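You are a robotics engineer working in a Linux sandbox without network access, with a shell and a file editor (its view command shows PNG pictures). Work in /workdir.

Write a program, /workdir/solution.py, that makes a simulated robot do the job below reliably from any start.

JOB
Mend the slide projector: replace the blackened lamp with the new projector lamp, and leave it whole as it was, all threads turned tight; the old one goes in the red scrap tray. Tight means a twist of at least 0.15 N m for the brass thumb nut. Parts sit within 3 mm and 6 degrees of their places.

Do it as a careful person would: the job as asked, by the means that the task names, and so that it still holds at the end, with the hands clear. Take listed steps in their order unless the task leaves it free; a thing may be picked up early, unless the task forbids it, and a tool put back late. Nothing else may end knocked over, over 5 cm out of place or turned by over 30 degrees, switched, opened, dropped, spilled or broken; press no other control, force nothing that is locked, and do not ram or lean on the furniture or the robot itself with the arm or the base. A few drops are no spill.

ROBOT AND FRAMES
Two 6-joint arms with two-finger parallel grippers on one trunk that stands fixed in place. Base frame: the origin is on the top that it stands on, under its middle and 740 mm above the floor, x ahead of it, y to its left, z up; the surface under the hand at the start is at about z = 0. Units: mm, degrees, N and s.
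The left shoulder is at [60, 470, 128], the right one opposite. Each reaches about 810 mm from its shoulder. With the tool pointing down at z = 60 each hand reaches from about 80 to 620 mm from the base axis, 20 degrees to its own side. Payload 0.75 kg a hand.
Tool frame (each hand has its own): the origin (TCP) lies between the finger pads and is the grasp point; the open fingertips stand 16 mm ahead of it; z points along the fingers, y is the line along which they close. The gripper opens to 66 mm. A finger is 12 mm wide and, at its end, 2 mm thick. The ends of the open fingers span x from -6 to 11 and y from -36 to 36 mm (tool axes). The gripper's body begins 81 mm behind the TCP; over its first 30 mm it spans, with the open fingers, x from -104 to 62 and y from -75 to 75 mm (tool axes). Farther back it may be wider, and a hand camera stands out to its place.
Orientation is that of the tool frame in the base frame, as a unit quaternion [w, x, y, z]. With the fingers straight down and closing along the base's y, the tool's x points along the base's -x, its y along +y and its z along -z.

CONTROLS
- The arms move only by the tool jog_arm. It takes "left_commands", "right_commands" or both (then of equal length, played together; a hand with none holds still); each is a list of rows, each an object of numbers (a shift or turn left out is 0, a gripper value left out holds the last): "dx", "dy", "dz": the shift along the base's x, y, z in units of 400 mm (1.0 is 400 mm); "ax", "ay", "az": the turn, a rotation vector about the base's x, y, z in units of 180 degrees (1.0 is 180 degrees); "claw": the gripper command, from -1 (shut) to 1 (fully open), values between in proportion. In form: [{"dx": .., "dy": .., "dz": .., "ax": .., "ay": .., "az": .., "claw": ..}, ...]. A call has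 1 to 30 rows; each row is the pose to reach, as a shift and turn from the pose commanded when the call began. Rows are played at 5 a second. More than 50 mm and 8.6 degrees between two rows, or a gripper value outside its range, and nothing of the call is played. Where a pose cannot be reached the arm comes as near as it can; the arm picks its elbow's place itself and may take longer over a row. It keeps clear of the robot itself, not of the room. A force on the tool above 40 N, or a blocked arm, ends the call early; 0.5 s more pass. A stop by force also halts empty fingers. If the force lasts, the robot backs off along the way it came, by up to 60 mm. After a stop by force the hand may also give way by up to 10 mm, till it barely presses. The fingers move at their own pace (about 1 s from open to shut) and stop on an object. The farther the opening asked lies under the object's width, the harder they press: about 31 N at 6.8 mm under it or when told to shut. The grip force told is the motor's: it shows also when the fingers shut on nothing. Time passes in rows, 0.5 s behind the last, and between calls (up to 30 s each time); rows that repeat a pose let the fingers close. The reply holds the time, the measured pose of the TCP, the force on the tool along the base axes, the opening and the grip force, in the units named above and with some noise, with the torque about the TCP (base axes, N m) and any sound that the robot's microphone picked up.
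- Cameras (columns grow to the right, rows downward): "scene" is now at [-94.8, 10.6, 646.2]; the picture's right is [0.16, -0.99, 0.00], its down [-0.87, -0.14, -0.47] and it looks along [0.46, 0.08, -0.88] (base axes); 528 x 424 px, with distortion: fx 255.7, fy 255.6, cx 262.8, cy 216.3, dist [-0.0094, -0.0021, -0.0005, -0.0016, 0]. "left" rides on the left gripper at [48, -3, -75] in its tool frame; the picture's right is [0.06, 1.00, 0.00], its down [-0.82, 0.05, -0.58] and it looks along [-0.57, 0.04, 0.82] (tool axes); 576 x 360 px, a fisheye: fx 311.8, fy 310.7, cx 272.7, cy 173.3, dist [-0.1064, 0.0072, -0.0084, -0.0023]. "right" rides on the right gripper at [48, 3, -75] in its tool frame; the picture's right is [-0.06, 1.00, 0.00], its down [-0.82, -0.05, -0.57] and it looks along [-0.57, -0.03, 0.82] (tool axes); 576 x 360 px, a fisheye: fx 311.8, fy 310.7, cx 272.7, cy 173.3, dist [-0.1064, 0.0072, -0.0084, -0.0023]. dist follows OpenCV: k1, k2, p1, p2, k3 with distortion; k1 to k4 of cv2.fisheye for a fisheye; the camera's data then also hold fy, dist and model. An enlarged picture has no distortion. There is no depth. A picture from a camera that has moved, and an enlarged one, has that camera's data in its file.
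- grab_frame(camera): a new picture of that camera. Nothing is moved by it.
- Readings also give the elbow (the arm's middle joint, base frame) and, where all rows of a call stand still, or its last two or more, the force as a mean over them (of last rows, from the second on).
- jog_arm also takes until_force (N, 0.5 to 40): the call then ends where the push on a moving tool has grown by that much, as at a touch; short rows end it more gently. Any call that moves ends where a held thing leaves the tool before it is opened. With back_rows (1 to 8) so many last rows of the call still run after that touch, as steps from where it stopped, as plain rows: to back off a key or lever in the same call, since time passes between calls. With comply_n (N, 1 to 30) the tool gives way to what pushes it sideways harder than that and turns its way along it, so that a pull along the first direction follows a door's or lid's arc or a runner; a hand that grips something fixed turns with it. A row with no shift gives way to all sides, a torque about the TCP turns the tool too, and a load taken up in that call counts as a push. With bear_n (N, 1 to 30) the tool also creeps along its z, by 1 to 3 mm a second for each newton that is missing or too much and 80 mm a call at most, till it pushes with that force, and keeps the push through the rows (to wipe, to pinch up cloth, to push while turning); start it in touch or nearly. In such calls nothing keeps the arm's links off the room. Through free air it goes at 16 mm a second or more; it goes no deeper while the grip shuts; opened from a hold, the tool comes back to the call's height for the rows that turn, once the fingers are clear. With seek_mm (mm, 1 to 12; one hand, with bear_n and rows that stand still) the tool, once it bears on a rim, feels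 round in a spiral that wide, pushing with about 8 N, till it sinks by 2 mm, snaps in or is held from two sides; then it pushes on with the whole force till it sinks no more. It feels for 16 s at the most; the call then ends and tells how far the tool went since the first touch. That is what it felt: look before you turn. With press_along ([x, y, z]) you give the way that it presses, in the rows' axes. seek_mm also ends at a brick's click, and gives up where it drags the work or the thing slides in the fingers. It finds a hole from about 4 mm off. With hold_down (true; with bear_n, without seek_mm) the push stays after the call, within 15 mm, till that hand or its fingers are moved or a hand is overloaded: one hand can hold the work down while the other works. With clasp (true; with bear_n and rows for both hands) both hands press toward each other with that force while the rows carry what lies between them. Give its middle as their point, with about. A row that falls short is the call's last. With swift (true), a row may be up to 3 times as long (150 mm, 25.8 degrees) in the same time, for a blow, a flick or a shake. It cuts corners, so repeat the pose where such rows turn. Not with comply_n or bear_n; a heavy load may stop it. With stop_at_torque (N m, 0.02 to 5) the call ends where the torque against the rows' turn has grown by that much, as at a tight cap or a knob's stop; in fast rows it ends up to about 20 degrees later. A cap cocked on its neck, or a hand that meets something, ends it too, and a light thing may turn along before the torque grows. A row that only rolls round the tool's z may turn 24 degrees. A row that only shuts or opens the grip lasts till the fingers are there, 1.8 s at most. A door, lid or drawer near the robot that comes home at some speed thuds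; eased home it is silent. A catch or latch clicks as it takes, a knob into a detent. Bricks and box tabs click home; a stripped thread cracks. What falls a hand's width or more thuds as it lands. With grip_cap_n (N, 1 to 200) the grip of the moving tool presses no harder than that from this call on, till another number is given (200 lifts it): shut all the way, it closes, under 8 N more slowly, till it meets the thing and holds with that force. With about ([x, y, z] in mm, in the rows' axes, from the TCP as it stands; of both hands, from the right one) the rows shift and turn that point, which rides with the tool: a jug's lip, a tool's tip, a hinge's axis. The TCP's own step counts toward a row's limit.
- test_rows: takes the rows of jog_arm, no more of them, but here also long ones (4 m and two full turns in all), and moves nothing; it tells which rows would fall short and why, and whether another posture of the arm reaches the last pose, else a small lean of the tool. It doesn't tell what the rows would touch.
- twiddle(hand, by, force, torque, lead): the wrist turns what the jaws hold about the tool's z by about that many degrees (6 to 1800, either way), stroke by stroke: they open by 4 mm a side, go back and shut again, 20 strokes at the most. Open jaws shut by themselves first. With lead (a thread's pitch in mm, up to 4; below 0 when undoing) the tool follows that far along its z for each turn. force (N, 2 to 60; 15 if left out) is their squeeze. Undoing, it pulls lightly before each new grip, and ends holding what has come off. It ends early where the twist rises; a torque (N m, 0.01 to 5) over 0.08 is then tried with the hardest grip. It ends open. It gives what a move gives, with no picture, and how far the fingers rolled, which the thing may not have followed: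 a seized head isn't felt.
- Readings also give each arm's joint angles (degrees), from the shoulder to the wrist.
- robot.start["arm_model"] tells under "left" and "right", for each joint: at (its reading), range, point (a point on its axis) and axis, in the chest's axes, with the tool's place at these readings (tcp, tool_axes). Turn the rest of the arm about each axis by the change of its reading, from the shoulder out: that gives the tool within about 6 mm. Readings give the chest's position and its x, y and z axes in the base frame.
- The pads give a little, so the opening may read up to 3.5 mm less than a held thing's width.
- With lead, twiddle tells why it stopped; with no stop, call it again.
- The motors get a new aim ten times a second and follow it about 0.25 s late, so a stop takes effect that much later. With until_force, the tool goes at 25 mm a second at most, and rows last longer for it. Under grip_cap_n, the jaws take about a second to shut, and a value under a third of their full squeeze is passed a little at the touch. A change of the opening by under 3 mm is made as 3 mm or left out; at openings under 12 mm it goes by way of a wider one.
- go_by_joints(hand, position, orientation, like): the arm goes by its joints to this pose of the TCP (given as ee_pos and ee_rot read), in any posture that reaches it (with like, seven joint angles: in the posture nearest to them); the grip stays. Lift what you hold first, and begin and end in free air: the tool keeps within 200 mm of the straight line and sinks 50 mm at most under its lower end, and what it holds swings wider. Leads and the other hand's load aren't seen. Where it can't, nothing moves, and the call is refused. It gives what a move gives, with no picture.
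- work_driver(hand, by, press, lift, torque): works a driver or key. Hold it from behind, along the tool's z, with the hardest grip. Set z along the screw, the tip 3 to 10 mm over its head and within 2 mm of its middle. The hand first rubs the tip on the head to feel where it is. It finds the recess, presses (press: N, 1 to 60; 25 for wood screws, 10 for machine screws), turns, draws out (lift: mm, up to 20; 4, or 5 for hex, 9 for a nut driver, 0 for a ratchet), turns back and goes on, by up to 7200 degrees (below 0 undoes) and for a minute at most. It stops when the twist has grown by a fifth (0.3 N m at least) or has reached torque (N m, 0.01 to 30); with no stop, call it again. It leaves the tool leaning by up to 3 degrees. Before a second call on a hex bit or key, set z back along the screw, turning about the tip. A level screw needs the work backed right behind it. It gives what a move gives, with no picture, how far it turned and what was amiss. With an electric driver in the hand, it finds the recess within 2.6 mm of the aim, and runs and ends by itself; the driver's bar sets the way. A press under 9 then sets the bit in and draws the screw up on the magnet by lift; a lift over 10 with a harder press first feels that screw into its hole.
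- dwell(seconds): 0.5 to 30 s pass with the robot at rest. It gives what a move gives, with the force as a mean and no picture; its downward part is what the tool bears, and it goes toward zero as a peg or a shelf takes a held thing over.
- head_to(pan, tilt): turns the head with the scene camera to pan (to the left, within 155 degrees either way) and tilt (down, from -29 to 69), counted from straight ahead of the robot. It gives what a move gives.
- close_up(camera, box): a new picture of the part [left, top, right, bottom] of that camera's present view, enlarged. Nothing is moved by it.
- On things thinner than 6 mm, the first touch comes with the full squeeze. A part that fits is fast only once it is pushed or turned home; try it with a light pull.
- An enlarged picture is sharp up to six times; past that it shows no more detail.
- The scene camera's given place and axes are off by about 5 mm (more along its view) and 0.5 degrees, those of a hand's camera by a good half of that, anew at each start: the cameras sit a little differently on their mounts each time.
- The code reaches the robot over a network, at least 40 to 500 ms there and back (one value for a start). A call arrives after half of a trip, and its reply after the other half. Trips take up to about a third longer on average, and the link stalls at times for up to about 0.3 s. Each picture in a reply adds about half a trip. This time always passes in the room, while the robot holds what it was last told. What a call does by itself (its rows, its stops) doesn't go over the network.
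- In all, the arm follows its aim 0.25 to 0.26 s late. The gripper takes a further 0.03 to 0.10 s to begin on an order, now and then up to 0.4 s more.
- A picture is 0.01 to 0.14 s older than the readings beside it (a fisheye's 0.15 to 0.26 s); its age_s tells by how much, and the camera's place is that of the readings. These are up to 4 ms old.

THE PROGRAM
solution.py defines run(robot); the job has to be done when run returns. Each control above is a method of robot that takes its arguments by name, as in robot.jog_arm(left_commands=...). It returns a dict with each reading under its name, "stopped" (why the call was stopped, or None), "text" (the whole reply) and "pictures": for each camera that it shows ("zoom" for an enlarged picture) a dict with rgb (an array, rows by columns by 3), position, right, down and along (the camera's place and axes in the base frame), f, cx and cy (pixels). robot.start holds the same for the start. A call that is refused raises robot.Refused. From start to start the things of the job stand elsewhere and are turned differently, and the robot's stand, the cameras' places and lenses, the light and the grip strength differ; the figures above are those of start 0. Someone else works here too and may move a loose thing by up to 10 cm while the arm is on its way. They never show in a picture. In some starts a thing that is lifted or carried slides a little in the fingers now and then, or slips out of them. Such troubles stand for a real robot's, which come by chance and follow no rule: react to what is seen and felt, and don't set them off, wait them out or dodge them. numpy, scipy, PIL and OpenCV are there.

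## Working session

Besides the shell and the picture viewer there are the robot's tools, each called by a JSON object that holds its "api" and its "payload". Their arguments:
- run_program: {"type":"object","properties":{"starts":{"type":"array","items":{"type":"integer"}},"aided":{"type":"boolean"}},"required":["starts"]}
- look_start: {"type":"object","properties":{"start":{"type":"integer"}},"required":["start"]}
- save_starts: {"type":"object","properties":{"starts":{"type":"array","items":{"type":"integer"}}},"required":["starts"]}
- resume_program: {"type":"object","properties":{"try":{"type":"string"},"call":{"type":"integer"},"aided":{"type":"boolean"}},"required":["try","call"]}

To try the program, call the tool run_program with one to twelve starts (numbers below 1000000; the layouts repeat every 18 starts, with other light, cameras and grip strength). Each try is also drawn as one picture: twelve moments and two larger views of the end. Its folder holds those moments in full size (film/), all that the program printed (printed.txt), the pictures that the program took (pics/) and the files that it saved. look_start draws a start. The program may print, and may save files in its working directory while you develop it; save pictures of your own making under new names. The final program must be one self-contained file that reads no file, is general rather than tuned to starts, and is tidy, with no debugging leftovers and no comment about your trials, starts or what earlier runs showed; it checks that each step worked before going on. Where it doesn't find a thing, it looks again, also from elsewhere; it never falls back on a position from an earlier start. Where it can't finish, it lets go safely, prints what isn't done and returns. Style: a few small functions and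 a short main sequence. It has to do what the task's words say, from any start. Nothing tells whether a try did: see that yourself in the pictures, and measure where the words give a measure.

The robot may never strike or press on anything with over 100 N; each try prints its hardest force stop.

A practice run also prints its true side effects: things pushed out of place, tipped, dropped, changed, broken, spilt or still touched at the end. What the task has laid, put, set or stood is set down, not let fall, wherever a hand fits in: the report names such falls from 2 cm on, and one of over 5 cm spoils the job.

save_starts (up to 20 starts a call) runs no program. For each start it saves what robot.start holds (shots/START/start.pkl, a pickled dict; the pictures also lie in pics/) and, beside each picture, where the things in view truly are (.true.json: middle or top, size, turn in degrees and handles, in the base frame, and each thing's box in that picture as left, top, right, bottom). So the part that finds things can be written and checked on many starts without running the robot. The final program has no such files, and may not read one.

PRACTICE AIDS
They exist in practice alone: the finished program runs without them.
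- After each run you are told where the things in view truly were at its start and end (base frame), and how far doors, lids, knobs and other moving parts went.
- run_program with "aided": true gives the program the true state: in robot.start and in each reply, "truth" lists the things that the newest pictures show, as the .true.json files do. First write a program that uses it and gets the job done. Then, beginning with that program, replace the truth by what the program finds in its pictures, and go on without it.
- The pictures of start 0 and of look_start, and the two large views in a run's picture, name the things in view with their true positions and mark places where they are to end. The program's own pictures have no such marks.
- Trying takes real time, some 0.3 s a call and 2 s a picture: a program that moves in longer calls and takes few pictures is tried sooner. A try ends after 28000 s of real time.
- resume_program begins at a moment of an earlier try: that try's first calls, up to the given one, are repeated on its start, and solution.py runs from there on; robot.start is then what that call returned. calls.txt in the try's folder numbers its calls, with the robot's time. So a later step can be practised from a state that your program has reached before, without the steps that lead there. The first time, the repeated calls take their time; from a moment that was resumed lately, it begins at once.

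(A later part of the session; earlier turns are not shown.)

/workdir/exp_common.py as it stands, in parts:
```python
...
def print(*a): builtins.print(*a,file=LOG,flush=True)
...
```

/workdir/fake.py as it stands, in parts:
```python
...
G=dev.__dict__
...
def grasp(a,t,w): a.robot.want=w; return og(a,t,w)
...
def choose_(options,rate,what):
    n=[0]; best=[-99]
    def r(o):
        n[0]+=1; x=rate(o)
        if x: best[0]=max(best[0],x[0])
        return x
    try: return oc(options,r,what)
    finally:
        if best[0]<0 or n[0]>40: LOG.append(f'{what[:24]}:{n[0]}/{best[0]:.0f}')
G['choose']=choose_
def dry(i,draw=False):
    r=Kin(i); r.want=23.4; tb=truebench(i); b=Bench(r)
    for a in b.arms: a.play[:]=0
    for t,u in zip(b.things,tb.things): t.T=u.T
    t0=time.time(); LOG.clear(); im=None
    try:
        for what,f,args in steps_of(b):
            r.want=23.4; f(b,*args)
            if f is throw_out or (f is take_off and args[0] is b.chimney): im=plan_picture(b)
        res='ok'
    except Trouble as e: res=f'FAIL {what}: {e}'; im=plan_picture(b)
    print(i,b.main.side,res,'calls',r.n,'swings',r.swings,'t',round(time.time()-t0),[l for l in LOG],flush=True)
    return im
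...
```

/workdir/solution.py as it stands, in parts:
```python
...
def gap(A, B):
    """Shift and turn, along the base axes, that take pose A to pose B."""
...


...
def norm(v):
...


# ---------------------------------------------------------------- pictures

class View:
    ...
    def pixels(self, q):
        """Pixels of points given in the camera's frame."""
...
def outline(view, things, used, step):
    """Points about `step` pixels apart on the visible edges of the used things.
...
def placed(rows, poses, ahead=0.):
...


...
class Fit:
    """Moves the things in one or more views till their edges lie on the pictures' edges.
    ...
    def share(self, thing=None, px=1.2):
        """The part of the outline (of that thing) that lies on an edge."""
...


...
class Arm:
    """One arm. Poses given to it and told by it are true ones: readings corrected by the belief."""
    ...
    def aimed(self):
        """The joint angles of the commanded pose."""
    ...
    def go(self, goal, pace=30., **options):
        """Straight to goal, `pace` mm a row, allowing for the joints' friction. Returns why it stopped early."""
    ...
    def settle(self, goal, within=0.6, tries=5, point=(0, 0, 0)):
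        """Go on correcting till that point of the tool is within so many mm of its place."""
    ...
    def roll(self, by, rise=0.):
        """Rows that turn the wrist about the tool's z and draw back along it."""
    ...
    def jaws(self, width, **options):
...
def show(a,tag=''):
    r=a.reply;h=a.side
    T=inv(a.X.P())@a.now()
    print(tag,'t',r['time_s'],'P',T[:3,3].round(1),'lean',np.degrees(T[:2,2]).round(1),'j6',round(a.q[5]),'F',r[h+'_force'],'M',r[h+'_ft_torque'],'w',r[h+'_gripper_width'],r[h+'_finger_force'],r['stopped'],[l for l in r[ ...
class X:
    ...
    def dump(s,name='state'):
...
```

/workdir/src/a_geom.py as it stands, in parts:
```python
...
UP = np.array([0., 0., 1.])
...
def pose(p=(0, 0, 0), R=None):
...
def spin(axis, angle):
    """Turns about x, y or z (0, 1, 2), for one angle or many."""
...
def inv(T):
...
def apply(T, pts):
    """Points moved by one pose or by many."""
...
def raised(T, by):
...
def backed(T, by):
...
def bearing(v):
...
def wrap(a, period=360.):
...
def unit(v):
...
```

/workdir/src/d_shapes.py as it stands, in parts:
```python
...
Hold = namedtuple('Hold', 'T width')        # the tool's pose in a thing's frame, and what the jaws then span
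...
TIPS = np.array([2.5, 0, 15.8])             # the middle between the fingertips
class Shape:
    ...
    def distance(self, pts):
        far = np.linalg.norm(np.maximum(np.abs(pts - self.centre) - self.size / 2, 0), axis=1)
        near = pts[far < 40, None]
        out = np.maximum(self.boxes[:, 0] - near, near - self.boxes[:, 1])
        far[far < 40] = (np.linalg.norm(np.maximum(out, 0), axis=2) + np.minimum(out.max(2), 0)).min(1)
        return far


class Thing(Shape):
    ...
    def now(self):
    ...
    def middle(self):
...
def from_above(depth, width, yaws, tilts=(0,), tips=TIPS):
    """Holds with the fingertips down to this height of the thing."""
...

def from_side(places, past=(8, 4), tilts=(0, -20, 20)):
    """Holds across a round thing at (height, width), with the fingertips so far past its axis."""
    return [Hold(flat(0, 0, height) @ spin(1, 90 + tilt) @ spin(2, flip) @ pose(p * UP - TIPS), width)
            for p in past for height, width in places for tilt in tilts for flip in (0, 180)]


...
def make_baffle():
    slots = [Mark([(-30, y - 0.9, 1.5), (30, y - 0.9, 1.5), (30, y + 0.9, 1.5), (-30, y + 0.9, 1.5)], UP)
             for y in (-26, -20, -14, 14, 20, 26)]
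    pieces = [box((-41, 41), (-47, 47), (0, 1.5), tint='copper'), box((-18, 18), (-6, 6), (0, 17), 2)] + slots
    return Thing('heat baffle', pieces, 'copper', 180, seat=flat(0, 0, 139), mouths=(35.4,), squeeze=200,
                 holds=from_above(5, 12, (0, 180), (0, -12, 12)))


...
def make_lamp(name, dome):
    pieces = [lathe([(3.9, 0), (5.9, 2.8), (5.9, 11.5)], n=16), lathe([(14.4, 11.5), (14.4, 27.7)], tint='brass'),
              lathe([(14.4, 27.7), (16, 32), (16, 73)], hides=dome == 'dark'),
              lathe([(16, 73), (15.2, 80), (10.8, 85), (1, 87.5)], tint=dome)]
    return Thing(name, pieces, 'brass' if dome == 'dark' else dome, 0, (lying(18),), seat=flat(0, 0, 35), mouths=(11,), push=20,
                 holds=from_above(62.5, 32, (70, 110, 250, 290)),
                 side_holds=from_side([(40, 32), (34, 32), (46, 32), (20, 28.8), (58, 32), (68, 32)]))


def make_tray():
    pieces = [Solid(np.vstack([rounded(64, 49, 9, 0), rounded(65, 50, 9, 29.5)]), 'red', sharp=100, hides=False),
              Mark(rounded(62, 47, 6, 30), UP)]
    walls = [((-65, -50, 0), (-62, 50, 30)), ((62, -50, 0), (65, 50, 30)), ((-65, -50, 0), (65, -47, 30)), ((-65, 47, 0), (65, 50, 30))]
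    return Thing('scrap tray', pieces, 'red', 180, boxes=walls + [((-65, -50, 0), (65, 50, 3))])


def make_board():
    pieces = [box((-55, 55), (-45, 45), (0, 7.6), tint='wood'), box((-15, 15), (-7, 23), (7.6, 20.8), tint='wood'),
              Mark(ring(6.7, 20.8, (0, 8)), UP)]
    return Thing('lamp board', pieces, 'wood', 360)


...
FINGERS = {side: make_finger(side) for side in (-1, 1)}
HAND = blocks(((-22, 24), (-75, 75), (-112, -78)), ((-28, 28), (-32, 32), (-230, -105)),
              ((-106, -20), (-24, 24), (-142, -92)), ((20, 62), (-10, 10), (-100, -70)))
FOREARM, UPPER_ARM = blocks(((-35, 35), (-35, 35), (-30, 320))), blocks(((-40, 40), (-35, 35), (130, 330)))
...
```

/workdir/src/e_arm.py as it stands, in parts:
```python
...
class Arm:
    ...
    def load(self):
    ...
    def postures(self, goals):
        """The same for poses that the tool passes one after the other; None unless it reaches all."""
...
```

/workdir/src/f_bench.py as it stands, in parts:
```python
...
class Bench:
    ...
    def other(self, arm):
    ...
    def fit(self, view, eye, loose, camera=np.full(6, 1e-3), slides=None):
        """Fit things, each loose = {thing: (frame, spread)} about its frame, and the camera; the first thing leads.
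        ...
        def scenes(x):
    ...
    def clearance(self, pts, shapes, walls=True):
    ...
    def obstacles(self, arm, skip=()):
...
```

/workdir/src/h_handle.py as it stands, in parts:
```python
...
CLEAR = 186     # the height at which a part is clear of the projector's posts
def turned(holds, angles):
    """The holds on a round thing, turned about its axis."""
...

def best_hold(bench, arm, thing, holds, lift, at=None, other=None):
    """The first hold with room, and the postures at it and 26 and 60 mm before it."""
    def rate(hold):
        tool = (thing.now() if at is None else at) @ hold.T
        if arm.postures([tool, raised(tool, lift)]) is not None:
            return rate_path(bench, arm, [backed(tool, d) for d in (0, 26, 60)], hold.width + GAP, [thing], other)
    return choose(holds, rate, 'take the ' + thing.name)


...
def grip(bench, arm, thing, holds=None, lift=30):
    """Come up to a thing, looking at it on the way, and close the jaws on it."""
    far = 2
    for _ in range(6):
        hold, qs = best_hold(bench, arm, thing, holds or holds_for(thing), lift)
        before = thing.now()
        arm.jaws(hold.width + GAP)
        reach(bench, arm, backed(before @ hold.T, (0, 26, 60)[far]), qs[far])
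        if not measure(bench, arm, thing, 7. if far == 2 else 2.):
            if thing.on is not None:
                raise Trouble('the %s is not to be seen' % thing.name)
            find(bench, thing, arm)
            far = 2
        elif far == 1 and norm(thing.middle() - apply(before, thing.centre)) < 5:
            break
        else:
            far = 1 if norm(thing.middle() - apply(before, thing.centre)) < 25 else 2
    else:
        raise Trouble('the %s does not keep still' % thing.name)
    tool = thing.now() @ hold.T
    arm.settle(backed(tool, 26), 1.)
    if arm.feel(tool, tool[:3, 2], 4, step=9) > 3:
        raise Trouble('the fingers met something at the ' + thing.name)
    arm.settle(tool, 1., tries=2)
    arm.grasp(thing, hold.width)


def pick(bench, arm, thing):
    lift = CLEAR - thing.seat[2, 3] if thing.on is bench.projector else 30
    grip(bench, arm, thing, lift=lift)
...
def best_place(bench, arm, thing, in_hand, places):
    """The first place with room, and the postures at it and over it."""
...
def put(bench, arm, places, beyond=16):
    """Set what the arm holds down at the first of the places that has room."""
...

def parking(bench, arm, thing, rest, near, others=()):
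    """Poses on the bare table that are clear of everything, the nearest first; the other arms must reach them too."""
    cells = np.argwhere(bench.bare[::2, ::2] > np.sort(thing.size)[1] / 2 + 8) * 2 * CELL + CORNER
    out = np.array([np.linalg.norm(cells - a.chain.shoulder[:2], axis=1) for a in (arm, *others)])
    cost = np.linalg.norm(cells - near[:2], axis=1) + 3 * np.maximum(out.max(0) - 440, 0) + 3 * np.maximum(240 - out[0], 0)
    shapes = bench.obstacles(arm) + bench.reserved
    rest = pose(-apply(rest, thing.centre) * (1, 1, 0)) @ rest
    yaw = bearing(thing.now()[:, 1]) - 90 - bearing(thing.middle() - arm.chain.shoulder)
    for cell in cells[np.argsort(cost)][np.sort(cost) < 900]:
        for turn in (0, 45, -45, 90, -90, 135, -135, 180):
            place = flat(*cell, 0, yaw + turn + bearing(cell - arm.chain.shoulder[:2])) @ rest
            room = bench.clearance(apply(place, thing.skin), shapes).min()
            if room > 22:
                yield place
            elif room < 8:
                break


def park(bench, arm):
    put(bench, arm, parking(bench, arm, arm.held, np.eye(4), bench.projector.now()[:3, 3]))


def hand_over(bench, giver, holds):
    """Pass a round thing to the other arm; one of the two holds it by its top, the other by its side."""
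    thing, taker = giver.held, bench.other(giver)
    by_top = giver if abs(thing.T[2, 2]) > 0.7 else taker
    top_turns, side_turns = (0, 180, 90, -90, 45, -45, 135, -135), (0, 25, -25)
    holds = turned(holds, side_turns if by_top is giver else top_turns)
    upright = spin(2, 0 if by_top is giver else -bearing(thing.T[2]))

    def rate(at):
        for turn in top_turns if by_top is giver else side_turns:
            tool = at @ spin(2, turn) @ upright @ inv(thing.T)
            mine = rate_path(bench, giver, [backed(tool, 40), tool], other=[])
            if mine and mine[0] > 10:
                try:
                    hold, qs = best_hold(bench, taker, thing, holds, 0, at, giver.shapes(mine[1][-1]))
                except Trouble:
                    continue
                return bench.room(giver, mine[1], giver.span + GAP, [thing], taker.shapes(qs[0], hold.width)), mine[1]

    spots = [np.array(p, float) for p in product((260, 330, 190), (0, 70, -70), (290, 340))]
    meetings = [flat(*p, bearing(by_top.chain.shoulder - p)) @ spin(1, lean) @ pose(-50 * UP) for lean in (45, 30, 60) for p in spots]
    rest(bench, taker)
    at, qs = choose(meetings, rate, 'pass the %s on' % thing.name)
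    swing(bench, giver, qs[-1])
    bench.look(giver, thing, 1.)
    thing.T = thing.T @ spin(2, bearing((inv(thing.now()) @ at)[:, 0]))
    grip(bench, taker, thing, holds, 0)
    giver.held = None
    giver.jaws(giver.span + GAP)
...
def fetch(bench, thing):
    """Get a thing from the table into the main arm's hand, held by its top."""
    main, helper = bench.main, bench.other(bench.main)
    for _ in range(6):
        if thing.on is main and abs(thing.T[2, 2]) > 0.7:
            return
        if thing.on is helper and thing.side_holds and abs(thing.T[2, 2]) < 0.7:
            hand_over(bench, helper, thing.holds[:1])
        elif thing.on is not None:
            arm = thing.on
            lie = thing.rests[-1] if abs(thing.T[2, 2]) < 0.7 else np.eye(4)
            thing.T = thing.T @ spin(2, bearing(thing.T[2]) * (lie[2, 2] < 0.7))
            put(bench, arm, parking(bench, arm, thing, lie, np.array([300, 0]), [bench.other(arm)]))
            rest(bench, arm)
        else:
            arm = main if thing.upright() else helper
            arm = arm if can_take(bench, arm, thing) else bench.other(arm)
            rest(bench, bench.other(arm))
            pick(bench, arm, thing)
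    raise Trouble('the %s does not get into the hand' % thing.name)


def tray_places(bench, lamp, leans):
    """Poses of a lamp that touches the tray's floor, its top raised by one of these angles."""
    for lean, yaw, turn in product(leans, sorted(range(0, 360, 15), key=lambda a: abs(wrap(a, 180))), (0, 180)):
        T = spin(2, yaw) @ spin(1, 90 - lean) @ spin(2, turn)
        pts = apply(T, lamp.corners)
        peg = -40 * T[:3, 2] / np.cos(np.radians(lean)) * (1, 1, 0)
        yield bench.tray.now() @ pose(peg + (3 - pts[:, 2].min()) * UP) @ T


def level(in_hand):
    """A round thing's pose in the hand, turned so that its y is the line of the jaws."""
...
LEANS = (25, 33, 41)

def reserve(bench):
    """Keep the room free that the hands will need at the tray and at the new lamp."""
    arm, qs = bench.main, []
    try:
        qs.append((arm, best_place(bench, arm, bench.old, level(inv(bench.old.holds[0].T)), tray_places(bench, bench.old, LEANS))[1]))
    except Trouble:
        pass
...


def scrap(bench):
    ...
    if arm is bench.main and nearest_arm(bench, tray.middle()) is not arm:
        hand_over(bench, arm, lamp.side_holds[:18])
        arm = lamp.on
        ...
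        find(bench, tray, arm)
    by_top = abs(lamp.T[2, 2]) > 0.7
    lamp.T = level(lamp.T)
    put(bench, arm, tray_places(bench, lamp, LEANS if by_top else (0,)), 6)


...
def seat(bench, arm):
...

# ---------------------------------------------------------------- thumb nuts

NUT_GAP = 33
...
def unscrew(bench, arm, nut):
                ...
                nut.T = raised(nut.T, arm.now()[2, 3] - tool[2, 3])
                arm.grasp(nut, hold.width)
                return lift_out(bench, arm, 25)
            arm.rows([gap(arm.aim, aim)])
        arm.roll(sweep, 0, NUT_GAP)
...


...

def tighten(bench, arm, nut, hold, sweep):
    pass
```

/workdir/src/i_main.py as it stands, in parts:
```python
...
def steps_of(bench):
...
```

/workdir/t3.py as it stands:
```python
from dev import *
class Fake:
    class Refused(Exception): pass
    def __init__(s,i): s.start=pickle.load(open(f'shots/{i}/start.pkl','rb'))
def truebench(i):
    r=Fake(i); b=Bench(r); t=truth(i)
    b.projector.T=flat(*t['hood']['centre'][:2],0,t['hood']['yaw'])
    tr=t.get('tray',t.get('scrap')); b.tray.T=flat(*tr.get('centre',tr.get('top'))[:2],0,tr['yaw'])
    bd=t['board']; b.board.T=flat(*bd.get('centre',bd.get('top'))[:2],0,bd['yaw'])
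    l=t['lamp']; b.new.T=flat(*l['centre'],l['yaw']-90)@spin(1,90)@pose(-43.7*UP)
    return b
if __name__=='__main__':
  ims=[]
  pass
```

```bash
cd /workdir; python3 - <<'E'
s=open('src/d_shapes.py').read()
s=s.replace("from_above(62.5, 32,","from_above(65, 32,").replace("[(40, 32), (34, 32), (46, 32), (20, 28.8), (58, 32), (68, 32)]","[(38, 32), (20, 28.8), (45, 32), (56, 32), (67, 32)]")
open('src/d_shapes.py','w').write(s)
s=open('src/h_handle.py').read()
s=s.replace("""        if thing.on is main and abs(thing.T[2, 2]) > 0.7:
            return
        if thing.on is helper and thing.side_holds and abs(thing.T[2, 2]) < 0.7:
""","""        if thing.on is main and by_top(thing):
            return
        if thing.on is helper and not by_top(thing) and apply(inv(thing.T), TIPS)[2] < 0.56 * thing.size[2]:
""")
s=s.replace("""            lie = thing.rests[-1] if abs(thing.T[2, 2]) < 0.7 else np.eye(4)
            thing.T = thing.T @ spin(2, bearing(thing.T[2]) * (lie[2, 2] < 0.7))
            put(bench, arm, parking(bench, arm, thing, lie, np.array([300, 0]), [bench.other(arm)]))
""","""            put(bench, arm, parking(bench, arm, np.array([300, 0]), [main, helper]))
""")
s=s.replace('''def parking(bench, arm, thing, rest, near, others=()):
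    """Poses on the bare table that are clear of everything, the nearest first; the other arms must reach them too."""
''','''def parking(bench, arm, near, others=()):
    """Poses for the held thing on the bare table, clear of everything, the nearest first; the others must reach them too."""
    thing = arm.held
    rest = np.eye(4) if by_top(thing) else thing.rests[-1]
''')
s=s.replace("parking(bench, arm, arm.held, np.eye(4), bench.projector.now()[:3, 3])","parking(bench, arm, bench.projector.now()[:3, 3])")
s=s.replace('''def best_hold(''','''def by_top(thing):
    """Whether a thing is held along its axis."""
    return abs(thing.T[2, 2]) > 0.7


def square(thing):
    """Count a held round thing's turn anew, so that it is held as by the first of its holds."""
    if not thing.period:
        tool, hold = inv(thing.T), (thing.holds if by_top(thing) else thing.side_holds)[0].T
        axis = 1 if by_top(thing) else 2
        thing.T = thing.T @ spin(2, bearing(tool[:, axis]) - bearing(hold[:, axis]))


def best_hold(''')
s=s.replace("""    arm.grasp(thing, hold.width)


def pick""","""    arm.grasp(thing, hold.width)
    square(thing)


def pick""")
s=s.replace("""                arm.grasp(nut, hold.width)
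""","""                arm.grasp(nut, hold.width)
                square(nut)
""")
s=s.replace("""    by_top = giver if abs(thing.T[2, 2]) > 0.7 else taker
    top_turns, side_turns = (0, 180, 90, -90, 45, -45, 135, -135), (0, 25, -25)
    holds = turned(holds, side_turns if by_top is giver else top_turns)
    upright = spin(2, 0 if by_top is giver else -bearing(thing.T[2]))
""","""    top_turns, side_turns = np.array([0, 180, 90, -90, 45, -45, 135, -135]) - 70, (0, 25, -25)
    upper, turns, holds = (giver, top_turns, turned(holds, side_turns)) if by_top(thing) else (taker, side_turns, turned(holds, top_turns))
""").replace("""        for turn in top_turns if by_top is giver else side_turns:
            tool = at @ spin(2, turn) @ upright @ inv(thing.T)""","""        for turn in turns:
            tool = at @ spin(2, turn) @ inv(thing.T)""").replace("bearing(by_top.chain.shoulder - p)","bearing(upper.chain.shoulder - p)")
a=s.index("def tray_places("); b=s.index("LEANS =")
s=s[:a]+'''def tray_places(bench, lamp, in_hand, leans):
    """Poses of a lamp that touches the tray's floor, its top raised by one of these angles and the jaws level."""
    for lean, yaw, turn in product(leans, sorted(range(0, 360, 15), key=lambda a: abs(wrap(a, 180))), (90, 270)):
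        T = spin(2, yaw) @ spin(1, 90 - lean) @ spin(2, turn - bearing(in_hand[1]))
        peg = -40 * unit(T[:3, 2] * (1, 1, 0))
        yield bench.tray.now() @ pose(peg + (3 - apply(T, lamp.corners)[:, 2].min()) * UP) @ T


'''+s[b:]
s=s.replace("best_place(bench, arm, bench.old, level(inv(bench.old.holds[0].T)), tray_places(bench, bench.old, LEANS))","best_place(bench, arm, bench.old, in_hand, tray_places(bench, bench.old, in_hand, LEANS))")
s=s.replace("    arm, qs = bench.main, []\n","    arm, in_hand, qs = bench.main, inv(bench.old.holds[0].T), []\n")
s=s.replace("""    by_top = abs(lamp.T[2, 2]) > 0.7
    lamp.T = level(lamp.T)
    put(bench, arm, tray_places(bench, lamp, LEANS if by_top else (0,)), 6)""","""    put(bench, arm, tray_places(bench, lamp, lamp.T, LEANS if by_top(lamp) else (0,)), 6)""")
s=s.replace("lamp.side_holds[:18]","lamp.side_holds[:12]")
open('src/h_handle.py','w').write(s)
s=open('src/i_main.py').read()
s=s.replace("""    reserve(bench)
""","""    for part in (bench.hood, bench.baffle):
        part.holds = [hold for hold in part.holds if bench.main.postures(
            [raised(part.now() @ hold.T, h) for h in (0, CLEAR + 5 - part.seat[2, 3])]) is not None]
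    reserve(bench)
""")
open('src/i_main.py','w').write(s)
s=open('fake.py').read()
s=s.replace("if best[0]<0 or n[0]>40:","if -99<best[0]<0 and n[0]>8:").replace("    except Trouble as e: res=","    except Trouble as e: print(''.join(traceback.format_tb(e.__traceback__)[-3:])); res=")
open('fake.py','w').write(s)
E
(python3 fake.py pics/a.png 0 1 2 3 4 5 6 7 8 > o1.txt 2>&1 &  python3 fake.py pics/b.png 9 10 11 12 13 14 15 16 17 > o2.txt 2>&1; wait); cat o1.txt o2.txt | cut -c1-300
```

```text
0 left ok calls 278 swings 66 t 7 []
1 left ok calls 277 swings 65 t 9 []
2 left ok calls 279 swings 67 t 9 []
3 left ok calls 281 swings 69 t 8 []
4 left ok calls 304 swings 71 t 9 ['put the old lamp down:144/-8']
5 left ok calls 278 swings 66 t 7 []
6 left ok calls 277 swings 65 t 7 []
7 left ok calls 279 swings 67 t 9 []
8 right ok calls 281 swings 69 t 11 []
9 left ok calls 307 swings 74 t 15 []
10 right ok calls 278 swings 66 t 9 []
11 left ok calls 308 swings 75 t 12 []
12 right ok calls 277 swings 65 t 7 []
  File "/workdir/src/h_handle.py", line 175, in hand_over
    at, qs = choose(meetings, rate, 'pass the %s on' % thing.name)
             ~~~~~~^^^^^^^^^^^^^^^^^^^^^^^^^^^^^^^^^^^^^^^^^^^^^^^
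  File "/workdir/fake.py", line 49, in choose_
    try: return oc(options,r,what)
                ~~^^^^^^^^^^^^^^^^
  File "/workdir/src/g_moves.py", line 56, in choose
    raise Trouble('there is no room to ' + what)

13 left FAIL fit the new lamp: there is no room to pass the new lamp on calls 182 swings 47 t 12 ['put the old lamp down:144/-6', 'pass the new lamp on:54/-5']
  File "/workdir/src/h_handle.py", line 175, in hand_over
    at, qs = choose(meetings, rate, 'pass the %s on' % thing.name)
             ~~~~~~^^^^^^^^^^^^^^^^^^^^^^^^^^^^^^^^^^^^^^^^^^^^^^^
  File "/workdir/fake.py", line 49, in choose_
    try: return oc(options,r,what)
                ~~^^^^^^^^^^^^^^^^
  File "/workdir/src/g_moves.py", line 56, in choose
    raise Trouble('there is no room to ' + what)

14 left FAIL fit the new lamp: there is no room to pass the new lamp on calls 180 swings 45 t 13 ['pass the new lamp on:54/-5']
15 left ok calls 280 swings 68 t 10 []
  File "/workdir/src/h_handle.py", line 175, in hand_over
    at, qs = choose(meetings, rate, 'pass the %s on' % thing.name)
             ~~~~~~^^^^^^^^^^^^^^^^^^^^^^^^^^^^^^^^^^^^^^^^^^^^^^^
  File "/workdir/fake.py", line 49, in choose_
    try: return oc(options,r,what)
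                ~~^^^^^^^^^^^^^^^^
  File "/workdir/src/g_moves.py", line 56, in choose
    raise Trouble('there is no room to ' + what)

16 right FAIL fit the new lamp: there is no room to pass the new lamp on calls 187 swings 52 t 12 ['put the old lamp down:144/-1', 'pass the new lamp on:54/-5']
17 left ok calls 279 swings 67 t 7 []
```

```bash
cd /workdir; cat > t5.py <<'E'
from fake import *
oh=hand_over
def ho(bench,giver,holds):
    H=inv(giver.held.T); print('hand over',giver.side,giver.held.name,'tips',apply(H,TIPS),'z',H[:3,2],'x',H[:3,0])
    return oh(bench,giver,holds)
G['hand_over']=ho
for i in (0,1,13,14,16): dry(i)
E
python3 t5.py | grep -v '^ '
```

```text
hand over right new lamp tips [ 8.  0. 38.] z [ 1.  0. -0.] x [0. 0. 1.]
0 left ok calls 278 swings 66 t 7 []
hand over right new lamp tips [ 8.  0. 20.] z [ 1. -0. -0.] x [-0. -0. -1.]
1 left ok calls 277 swings 65 t 7 []
hand over left old lamp tips [ 0.  0. 65.] z [ 0.  0. -1.] x [-0.34 -0.94 -0.  ]
hand over right new lamp tips [ 7.52  0.   35.26] z [ 0.94 -0.   -0.34] x [-0.34  0.   -0.94]

13 left FAIL fit the new lamp: there is no room to pass the new lamp on calls 182 swings 47 t 12 ['put the old lamp down:144/-6', 'pass the new lamp on:54/-5']
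hand over left old lamp tips [-0.  0. 65.] z [-0.  0. -1.] x [-0.34 -0.94 -0.  ]
hand over right new lamp tips [ 7.52  0.   35.26] z [ 0.94  0.   -0.34] x [-0.34 -0.   -0.94]

14 left FAIL fit the new lamp: there is no room to pass the new lamp on calls 180 swings 45 t 12 ['pass the new lamp on:54/-5']
hand over right old lamp tips [-0. -0. 65.] z [ 0. -0. -1.] x [-0.34 -0.94  0.  ]
hand over left new lamp tips [ 7.52  0.   35.26] z [ 0.94  0.   -0.34] x [-0.34  0.   -0.94]

16 right FAIL fit the new lamp: there is no room to pass the new lamp on calls 187 swings 52 t 12 ['put the old lamp down:144/-1', 'pass the new lamp on:54/-5']
```

View /workdir/pics/a.png

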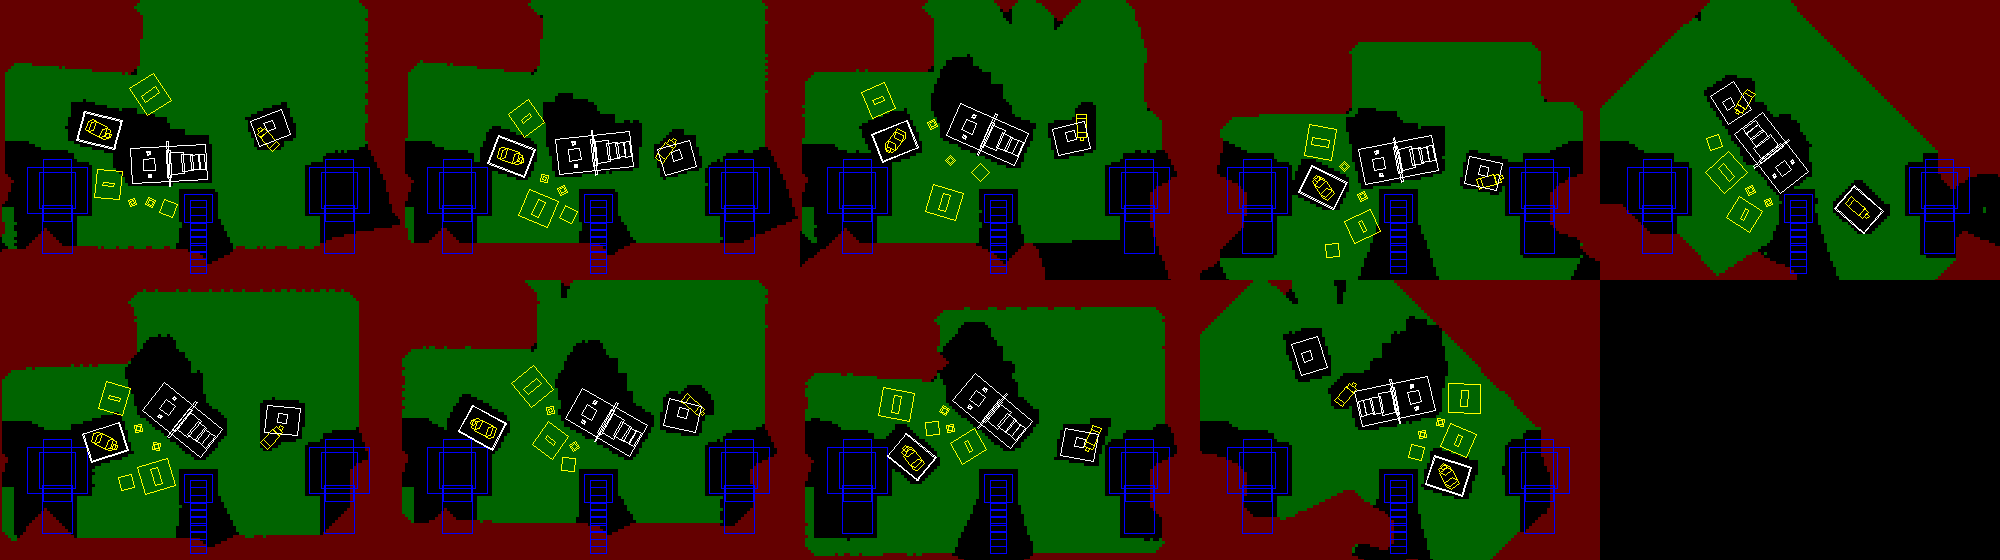

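```bash
cd /workdir; python3 - <<'E'
s=open('src/d_shapes.py').read()
s=s.replace("def from_side(places, past=(8, 4), tilts=(0, -20, 20)):","def from_side(places, past=(8, 4)):")
s=s.replace("for p in past for height, width in places for tilt in tilts for flip in (0, 180)]","for p in past for height, width in places for tilt, flip in ((0, 180), (0, 0), (-20, 180), (-20, 0), (20, 180))]")
open('src/d_shapes.py','w').write(s)
s=open('src/h_handle.py').read()
s=s.replace("lamp.side_holds[:12]","lamp.side_holds[:10]")
s=s.replace("""    shapes = bench.obstacles(arm) + bench.reserved
""","""    shapes = bench.obstacles(arm) + bench.reserved
    cost += 4 * np.maximum(np.sort(thing.size)[1] / 2 + 60 - bench.clearance(np.c_[cells, np.full(len(cells), 5)], shapes), 0)
""")
s=s.replace('''def tighten(bench, arm, nut, hold, sweep):
    pass
''','''def tighten(bench, arm, nut, hold, sweep):
    for _ in range(int(14 * 360 / sweep)):
        z = arm.now()[2, 3]
        for _ in range(4):
            arm.roll(sweep / 4, sweep / 1440, 0, grip_cap_n=nut.squeeze)
            lag = arm.q[5] - arm.aimed()[5]
            print('lag', lag)
            if lag > 5:
                break
        if lag > 5:
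            break
        nut.T = raised(nut.T, -min(sweep / 360, nut.T[2, 3] - nut.seat[2, 3]))
        arm.roll(-sweep, 0, NUT_GAP)
        arm.settle(nut.now() @ hold.T, 1., (0, 0, 0), 3)
    arm.jaws(NUT_GAP)
    arm.go(backed(arm.now(), 35), 12)
''')
open('src/h_handle.py','w').write(s)
s=open('src/f_bench.py').read()
s=s.replace("""        far = np.linalg.norm""","""        far = np.linalg.norm""")
open('src/f_bench.py','w').write(s)
s=open('src/d_shapes.py').read()
open('src/d_shapes.py','w').write(s)
E
cat >> src/i_main.py <<'E'


def recover(bench):
    """After a trouble: draw back the hands that hold nothing."""
    for arm in bench.arms:
        if not arm.held and np.abs(arm.q - REST).max() > 8:
            arm.jaws(min(max(arm.width + 10, 30), 66))
            arm.go(backed(arm.now(), 30), 10)


def attempt(bench, step, things, tries=4):
    for left in range(tries, 0, -1):
        try:
            if left < tries:
                recover(bench)
            return step(bench, *things)
        except (Trouble, bench.robot.Refused) as trouble:
            print('Trouble:', trouble)
            if left == 1:
                raise


def run(robot):
    bench = Bench(robot)
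    steps = steps_of(bench)
    for i, (_, step, things) in enumerate(steps):
        try:
            attempt(bench, step, things)
        except (Trouble, robot.Refused):
            print('Not done:', ', '.join(what for what, _, _ in steps[i:]))
            return
    print('Done.')
E
cat > zdev.py <<'E'


# ================= development wrapper (not part of the final program)
import pickle, builtins, base64, zlib, sys, time, traceback, os
np.set_printoptions(precision=2,suppress=True,linewidth=250)
LOG=open('log.txt','w'); D=dict(t=0,b=None,n=0,truth=None,fits=[],cpu=0)
_print=builtins.print
def log(*a): _print(*a,file=LOG,flush=True)
def print(*a): log('PRINT',*a); (None if a and a[0]=='lag' else _print(*a))
def who(k=2):
    f=sys._getframe(k); n=[]
    while f and len(n)<3:
        c=f.f_code.co_name
        if c not in('<lambda>','<listcomp>','<genexpr>','rows','call','attempt','run','w_fit','w_sight','w_look'): n.append(c)
        f=f.f_back
    return '<'.join(n)
class Proxy:
    def __init__(s,r,start): s.r=r; s.start=start; s.Refused=r.Refused
    def __getattr__(s,name):
        def f(**kw):
            try: r=getattr(s.r,name)(**kw)
            except s.Refused as e: log('REFUSED',name,e,who()); raise
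            D['t']=r.get('time_s',D['t']); D['r']=r; D['n']+=1
            if r.get('truth'): D['truth']=r['truth']
            return r
        return f
_call=Arm.call
def call(a,name,**kw):
    out=_call(a,name,**kw); r=D['r']; h=a.side; b=D['b']; T=a.now()
    if b.projector.T is not None and norm((T[:3,3]-b.projector.T[:3,3])[:2])<75: T=inv(b.projector.T)@T; tag='P'
    else: tag='B'
    extra=[l for l in r['text'].split('\n') if l and not l.startswith(('left_','right_','chest','head','time_s','left joints','right joints','truth'))]
    log(f"{r['time_s']:.1f} {h[0]} {who()} {tag}{T[:3,3].round(1)} ln{np.degrees(T[:2,2]).round(1)} j6 {a.q[5]:.0f} lag{gap(a.read,a.aim)[[0,1,2,5]].round(1)} F{r[h+'_force']} Mz{r[h+'_ft_torque'][2]} w{a.width}/{r[h+'_finger_force']}",out or '',extra or '')
    return out
Arm.call=call
def overlay(view,things,used):
    im=view.rgb.copy(); rows=outline(view,things,used,6)
    if len(rows):
        cols=[(255,0,255),(255,255,0),(0,255,255),(255,60,60),(80,255,80),(255,255,255)]
        for r,p in zip(rows,view.pixels(placed(rows,[T for _,T in things]))): cv2.circle(im,(int(p[0]*16),int(p[1]*16)),12,cols[int(r[0])%6],-1,cv2.LINE_AA,4)
    return im
def keep(view,things,used,text):
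    k=len(D['fits']); D['fits'].append(0)
    if OPT.get('pics',1):
        im=overlay(view,things,used); cv2.putText(im,f'{k} '+text,(4,16),0,.55,(255,255,0),2); D.setdefault('ims',[]).append(cv2.imencode('.jpg',im[...,::-1],[1,85])[1].tobytes())
    return k
def tr(t):
    key={'projector':'slide','hood':'hood','heat baffle':'baffle','chimney':'chimney','new lamp':'new','old lamp':'blackened','scrap tray':'tray','lamp board':'board','thumb nut':'nut'}[t.name]
    c=[np.array(x['centre'])-t.middle() for x in D['truth'] or [] if key in x['name'] and 'centre' in x]
    return ('err',min(c,key=norm).round(1)) if c else ''
_fit=Bench.fit
def w_fit(b,view,eye,loose,*a,**k):
    t0=time.process_time(); out=_fit(b,view,eye,loose,*a,**k); fit,share,poses=out; names=[t.name for t in loose]
    n=keep(view,fit.scenes(fit.x)[0],range(len(loose)),f'{names[0]} {share:.2f}')
    if OPT.get('raw'): D.setdefault('raw',{})[n]=dict(view={k:v for k,v in view.__dict__.items() if k not in('tones','hues')},eye=getattr(eye,'side','head'),state=state(b,False))
    x=fit.x.reshape(-1,6)
    log(f"  FIT{n} {getattr(eye,'side','head')[0]} {who()} {share:.2f} n{len(fit.off)} {time.process_time()-t0:.1f}s",'cam '+str(x[0].round(1)) if norm(x[0])>.02 else '',*[f"| {t.name} {fit.share(i,2):.2f} {x[i+1].round(1)}" for i,t in enumerate(loose) if norm(x[i+1])>.02])
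    return out
Bench.fit=w_fit
_look=Bench.look
def w_look(b,eye,t,*a,**k):
    s=_look(b,eye,t,*a,**k); log('   ->',t.name,t.middle().round(1),'axis',t.now()[:3,2].round(2),'yaw',round(bearing(t.now()[:,0])),*(('inhand',apply(inv(t.T),TIPS).round(1),inv(t.T)[:3,2].round(3)) if isinstance(t.on,Arm) else ()),*tr(t)); return s
Bench.look=w_look
_sf=Bench.sight_fingers
def w_sf(b,arm):
    F=[]; oi=Fit.__init__
    def init(f,*a,**k): oi(f,*a,**k); F.append(f)
    Fit.__init__=init
    try: _sf(b,arm)
    finally: Fit.__init__=oi
    f=max(F,key=lambda f:f.share(px=2)); n=keep(f.views[0],f.scenes(f.x)[0],(0,1),'fingers'); log(f'  FIT{n} fingers',[round(g.share(px=2),2) for g in F],f.x,np.sqrt(np.diag(f.cov)))
Bench.sight_fingers=w_sf
_cal=calibrate
def calibrate(b,arm): _cal(b,arm); x=b.belief[arm.side]; log('CAL',arm.side,x[:6],x[24:30],x[30:],b.projector.T[:2,3],bearing(b.projector.T[:,0]),*tr(b.hood))
_mis=misfit
def misfit(b,arm,p): r=_mis(b,arm,p); log('MISFIT',p.name,np.round(r,1),gap(p.seat,p.T)); return r
SH=[FINGERS[-1],FINGERS[1],HAND,FOREARM,UPPER_ARM]
def bare(v): return {k:(x if k!='rgb' else None) for k,x in v.__dict__.items() if k not in('tones','hues')}
def state(b,full=True):
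    ids=b.things+b.arms; ix=lambda o:None if o is None else ids.index(o)
    st=dict(x=b.belief.x.copy(),things=[(ix(t.on),t.T) for t in b.things],main=ix(getattr(b,'main',None)),
      arms=[dict({n:getattr(a,n) for n in('mount','aim','sag','play','span','q','read','width')},held=ix(a.held)) for a in b.arms])
    if full:
        s=b.robot.start; start={k:v for k,v in s.items() if k not in('pictures','truth')}; start['pictures']={k:dict(p,rgb=np.zeros(p['rgb'].shape[:2]+(0,),np.uint8)) for k,p in s['pictures'].items()}
        st.update(start=start,cov=b.belief.cov.copy(),holds=[[tuple(h) for h in t.holds] for t in (b.hood,b.baffle)],maps=(None if b.bare is None else np.float16(b.bare),None if b.bare is None else np.float16(b.to_wall)),reserved=[(SH.index(s),T) for s,T in b.reserved],head=bare(b.head.lens),
          extra={k:v for k,v in b.__dict__.items() if isinstance(v,(int,float,bool))})
    return st
def restore(b,st):
    ids=b.things+b.arms; ob=lambda i:None if i is None else ids[i]
    b.belief.x=st['x']; b.main=ob(st['main'])
    for t,(o,T) in zip(b.things,st['things']): t.on,t.T=ob(o),T
    for a,d in zip(b.arms,st['arms']): a.__dict__.update(d); a.held=ob(d['held'])
    if 'cov' in st:
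        b.belief.cov=st['cov']; b.bare,b.to_wall=(np.float64(m) for m in st['maps']); b.reserved=[(SH[i],T) for i,T in st['reserved']]; b.head.lens.__dict__.update(st['head']); b.__dict__.update(st['extra'])
        for t,h in zip((b.hood,b.baffle),st['holds']): t.holds=[Hold(*x) for x in h]
def flush():
    pickle.dump(D.get('ims',[]),open('ims.pkl','wb'))
    if 'raw' in D: pickle.dump(D['raw'],open('raw.pkl','wb'))
_steps=steps_of; _Bench=Bench; _attempt=attempt; _run=run
def attempt(b,step,things,**k):
    i=D['i']=D['i']+1; log(f'===== STEP {i}',step.__name__,[t.name for t in things],'t',D['t'],'cpu',round(time.process_time()))
    try: _attempt(b,step,things,**dict(k,**({'tries':OPT['tries']} if 'tries' in OPT else {})))
    except BaseException: log(traceback.format_exc()); raise
    finally: flush()
    b.robot.dwell(seconds=.5) if OPT.get('mark',0) else None
    D.setdefault('states',{})[i]=(D['n'],state(b)); pickle.dump(D['states'],open('states.pkl','wb')); log('CHECKPOINT',i,'calls',D['n'])
def run(robot):
    global Bench,steps_of
    st=pickle.loads(zlib.decompress(base64.b64decode(OPT['state']))) if 'state' in OPT else None
    first=OPT.get('first',0); D['i']=first-1; D['n']=OPT.get('calls',0)
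    def make(r):
        b=D['b']=_Bench(r)
        if st: restore(b,st)
        return b
    Bench=make; steps_of=lambda b:_steps(b)[first:OPT.get('last',99)+1]
    try: _run(Proxy(robot,st['start'] if st else robot.start))
    finally: flush(); log('END t',D['t'],'cpu',round(time.process_time()))
E
cat > mk.py <<'E'
"""mk.py [key=value ...] [from=RUN:STEP] [x=extra.py] -> solution.py with the development wrapper;  mk.py final"""
import sys,glob,pickle,base64,zlib
src=''.join(open(f).read() for f in sorted(glob.glob('/workdir/src/[a-y]_*.py')))
if sys.argv[1:]==['final']: open('/workdir/solution.py','w').write(src); sys.exit()
opt={}; extra=''
for a in sys.argv[1:]:
    k,v=a.split('=')
    if k=='from':
        run,step=v.split(':'); n,st=pickle.load(open(glob.glob(f'/workdir/runs/{run}*/states.pkl')[0],'rb'))[int(step)]
        opt.update(state=base64.b64encode(zlib.compress(pickle.dumps(st))).decode(),first=int(step)+1,calls=n); print('resume',glob.glob(f'/workdir/runs/{run}*')[0],'call',n)
    elif k=='x': extra=open(v).read()
    else: opt[k]=int(v)
open('/workdir/solution.py','w').write(src+extra+'\nOPT=%r\n'%opt+open('/workdir/zdev.py').read())
E
cat > fits.py <<'E'
"""fits.py RUN scale cols i j k.. | a-b  -> pics/a.png"""
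import sys,pickle,glob,cv2,numpy as np
ims=pickle.load(open(glob.glob(f'/workdir/runs/{sys.argv[1]}*/ims.pkl')[0],'rb')); sc=float(sys.argv[2]); cols=int(sys.argv[3]); ix=[]
for a in sys.argv[4:]: ix+=list(range(int(a.split('-')[0]),min(int(a.split('-')[-1])+1,len(ims))))
I=[cv2.resize(cv2.imdecode(np.frombuffer(ims[i],np.uint8),1),None,fx=sc,fy=sc,interpolation=cv2.INTER_AREA) for i in ix]
w=max(i.shape[1] for i in I);h=max(i.shape[0] for i in I); cols=min(cols,len(I)); W=np.zeros((h*((len(I)+cols-1)//cols),w*cols,3),np.uint8)
for k,i in enumerate(I): W[h*(k//cols):h*(k//cols)+i.shape[0],w*(k%cols):w*(k%cols)+i.shape[1]]=i
cv2.imwrite('/workdir/pics/a.png',W)
E
(python3 fake.py pics/a.png 0 1 2 3 4 5 6 7 8 > o1.txt 2>&1 &  python3 fake.py pics/b.png 9 10 11 12 13 14 15 16 17 > o2.txt 2>&1; wait); cat o1.txt o2.txt | cut -c1-200; python3 mk.py last=0 raw=1 tries=1
```

```text
0 left ok calls 276 swings 64 t 5 []
1 left ok calls 276 swings 64 t 5 []
2 left ok calls 279 swings 67 t 5 []
3 left ok calls 283 swings 71 t 8 []
4 left ok calls 302 swings 69 t 6 ['put the old lamp down:144/-8']
5 left ok calls 274 swings 62 t 5 []
6 left ok calls 277 swings 65 t 5 []
7 left ok calls 277 swings 65 t 7 []
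8 right ok calls 277 swings 65 t 8 []
9 left ok calls 301 swings 68 t 10 []
10 right ok calls 275 swings 63 t 5 []
11 left ok calls 305 swings 72 t 6 []
12 right ok calls 280 swings 68 t 6 []
13 left ok calls 303 swings 70 t 7 ['put the old lamp down:144/-6']
14 left ok calls 300 swings 67 t 6 []
  File "/workdir/src/h_handle.py", line 210, in fetch
    rest(bench, bench.other(arm))
    ~~~~^^^^^^^^^^^^^^^^^^^^^^^^^
  File "/workdir/src/g_moves.py", line 43, in rest
    swing(bench, arm, REST)
    ~~~~~^^^^^^^^^^^^^^^^^^
  File "/workdir/src/g_moves.py", line 27, in swing
    raise Trouble('the %s arm has no clear way' % arm.side)

15 left FAIL fit the new lamp: the left arm has no clear way calls 144 swings 38 t 5 []
16 right ok calls 310 swings 77 t 8 ['put the old lamp down:144/-1']
17 left ok calls 275 swings 63 t 5 []
```

{"api": "run_program", "payload": {"starts": [0,4], "aided": true}}

```text
start 0: the program ran to its end; ended at 33 s after 25 calls; force stops 0; side effects: none; picture: runs/016_start0/film.png
truly, at the start (base frame, mm): slide projector middle [149.0, 99.0, 87.0], turned -87.0 degrees; lamp hood middle [146.0, 164.0, 107.0], turned -87.0 degrees; new projector lamp middle [234.0, -230.0, 24.0], turned -48.0 degrees; brass thumb nut middle [108.0, 163.0, 178.0], turned -87.0 degrees; brass thumb nut middle [184.0, 166.0, 178.0], turned -87.0 degrees; scrap top [260.0, 330.0, 4.0], turned -104.0 degrees; projector leaflet middle [563.0, 394.0, 133.0], turned -96.0 degrees; red scrap tray middle [260.0, 330.0, 15.0], turned -104.0 degrees; spare lamp parts board middle [268.0, -240.0, 11.0], turned -69.0 degrees
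truly, at the end (base frame, mm): slide projector middle [149.0, 99.0, 87.0], turned -87.0 degrees; lamp hood middle [146.0, 164.0, 107.0], turned -87.0 degrees; new projector lamp middle [234.0, -230.0, 24.0], turned -48.0 degrees; brass thumb nut middle [108.0, 163.0, 178.0], turned -87.0 degrees; brass thumb nut middle [184.0, 166.0, 178.0], turned -87.0 degrees; scrap top [260.0, 330.0, 4.0], turned -104.0 degrees; red scrap tray middle [260.0, 330.0, 15.0], turned -104.0 degrees; spare lamp parts board middle [268.0, -240.0, 11.0], turned -69.0 degrees
truly, parts that move: toaster browning dial turns from 0 (shut) to 250 (open) degrees: 100 at the start, 100 to 100 on the way, 100 at the end
Trouble: the projector is not where it was
Not done: look round

start 4: the program ran to its end; ended at 43 s after 39 calls; force stops 0; side effects: none; picture: runs/016_start4/film.png
truly, at the start (base frame, mm): slide projector middle [184.0, 91.0, 87.0], turned 38.0 degrees; lamp hood middle [132.0, 50.0, 107.0], turned 38.0 degrees; new projector lamp middle [353.0, 182.0, 24.0], turned 56.0 degrees; brass thumb nut middle [156.0, 21.0, 178.0], turned 38.0 degrees; brass thumb nut middle [109.0, 80.0, 178.0], turned 38.0 degrees; scrap top [-4.0, -202.0, 4.0], turned 49.0 degrees; spare lamp parts board middle [352.0, 226.0, 11.0], turned 33.0 degrees
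truly, at the end (base frame, mm): slide projector middle [184.0, 91.0, 87.0], turned 38.0 degrees; lamp hood middle [132.0, 50.0, 107.0], turned 38.0 degrees; new projector lamp middle [353.0, 182.0, 24.0], turned 56.0 degrees; brass thumb nut middle [156.0, 21.0, 178.0], turned 38.0 degrees; brass thumb nut middle [109.0, 80.0, 178.0], turned 38.0 degrees; scrap top [-4.0, -202.0, 4.0], turned 49.0 degrees; spare lamp parts board middle [352.0, 226.0, 11.0], turned 33.0 degrees; red scrap tray middle [-4.0, -202.0, 15.0], turned 49.0 degrees
Done.
```

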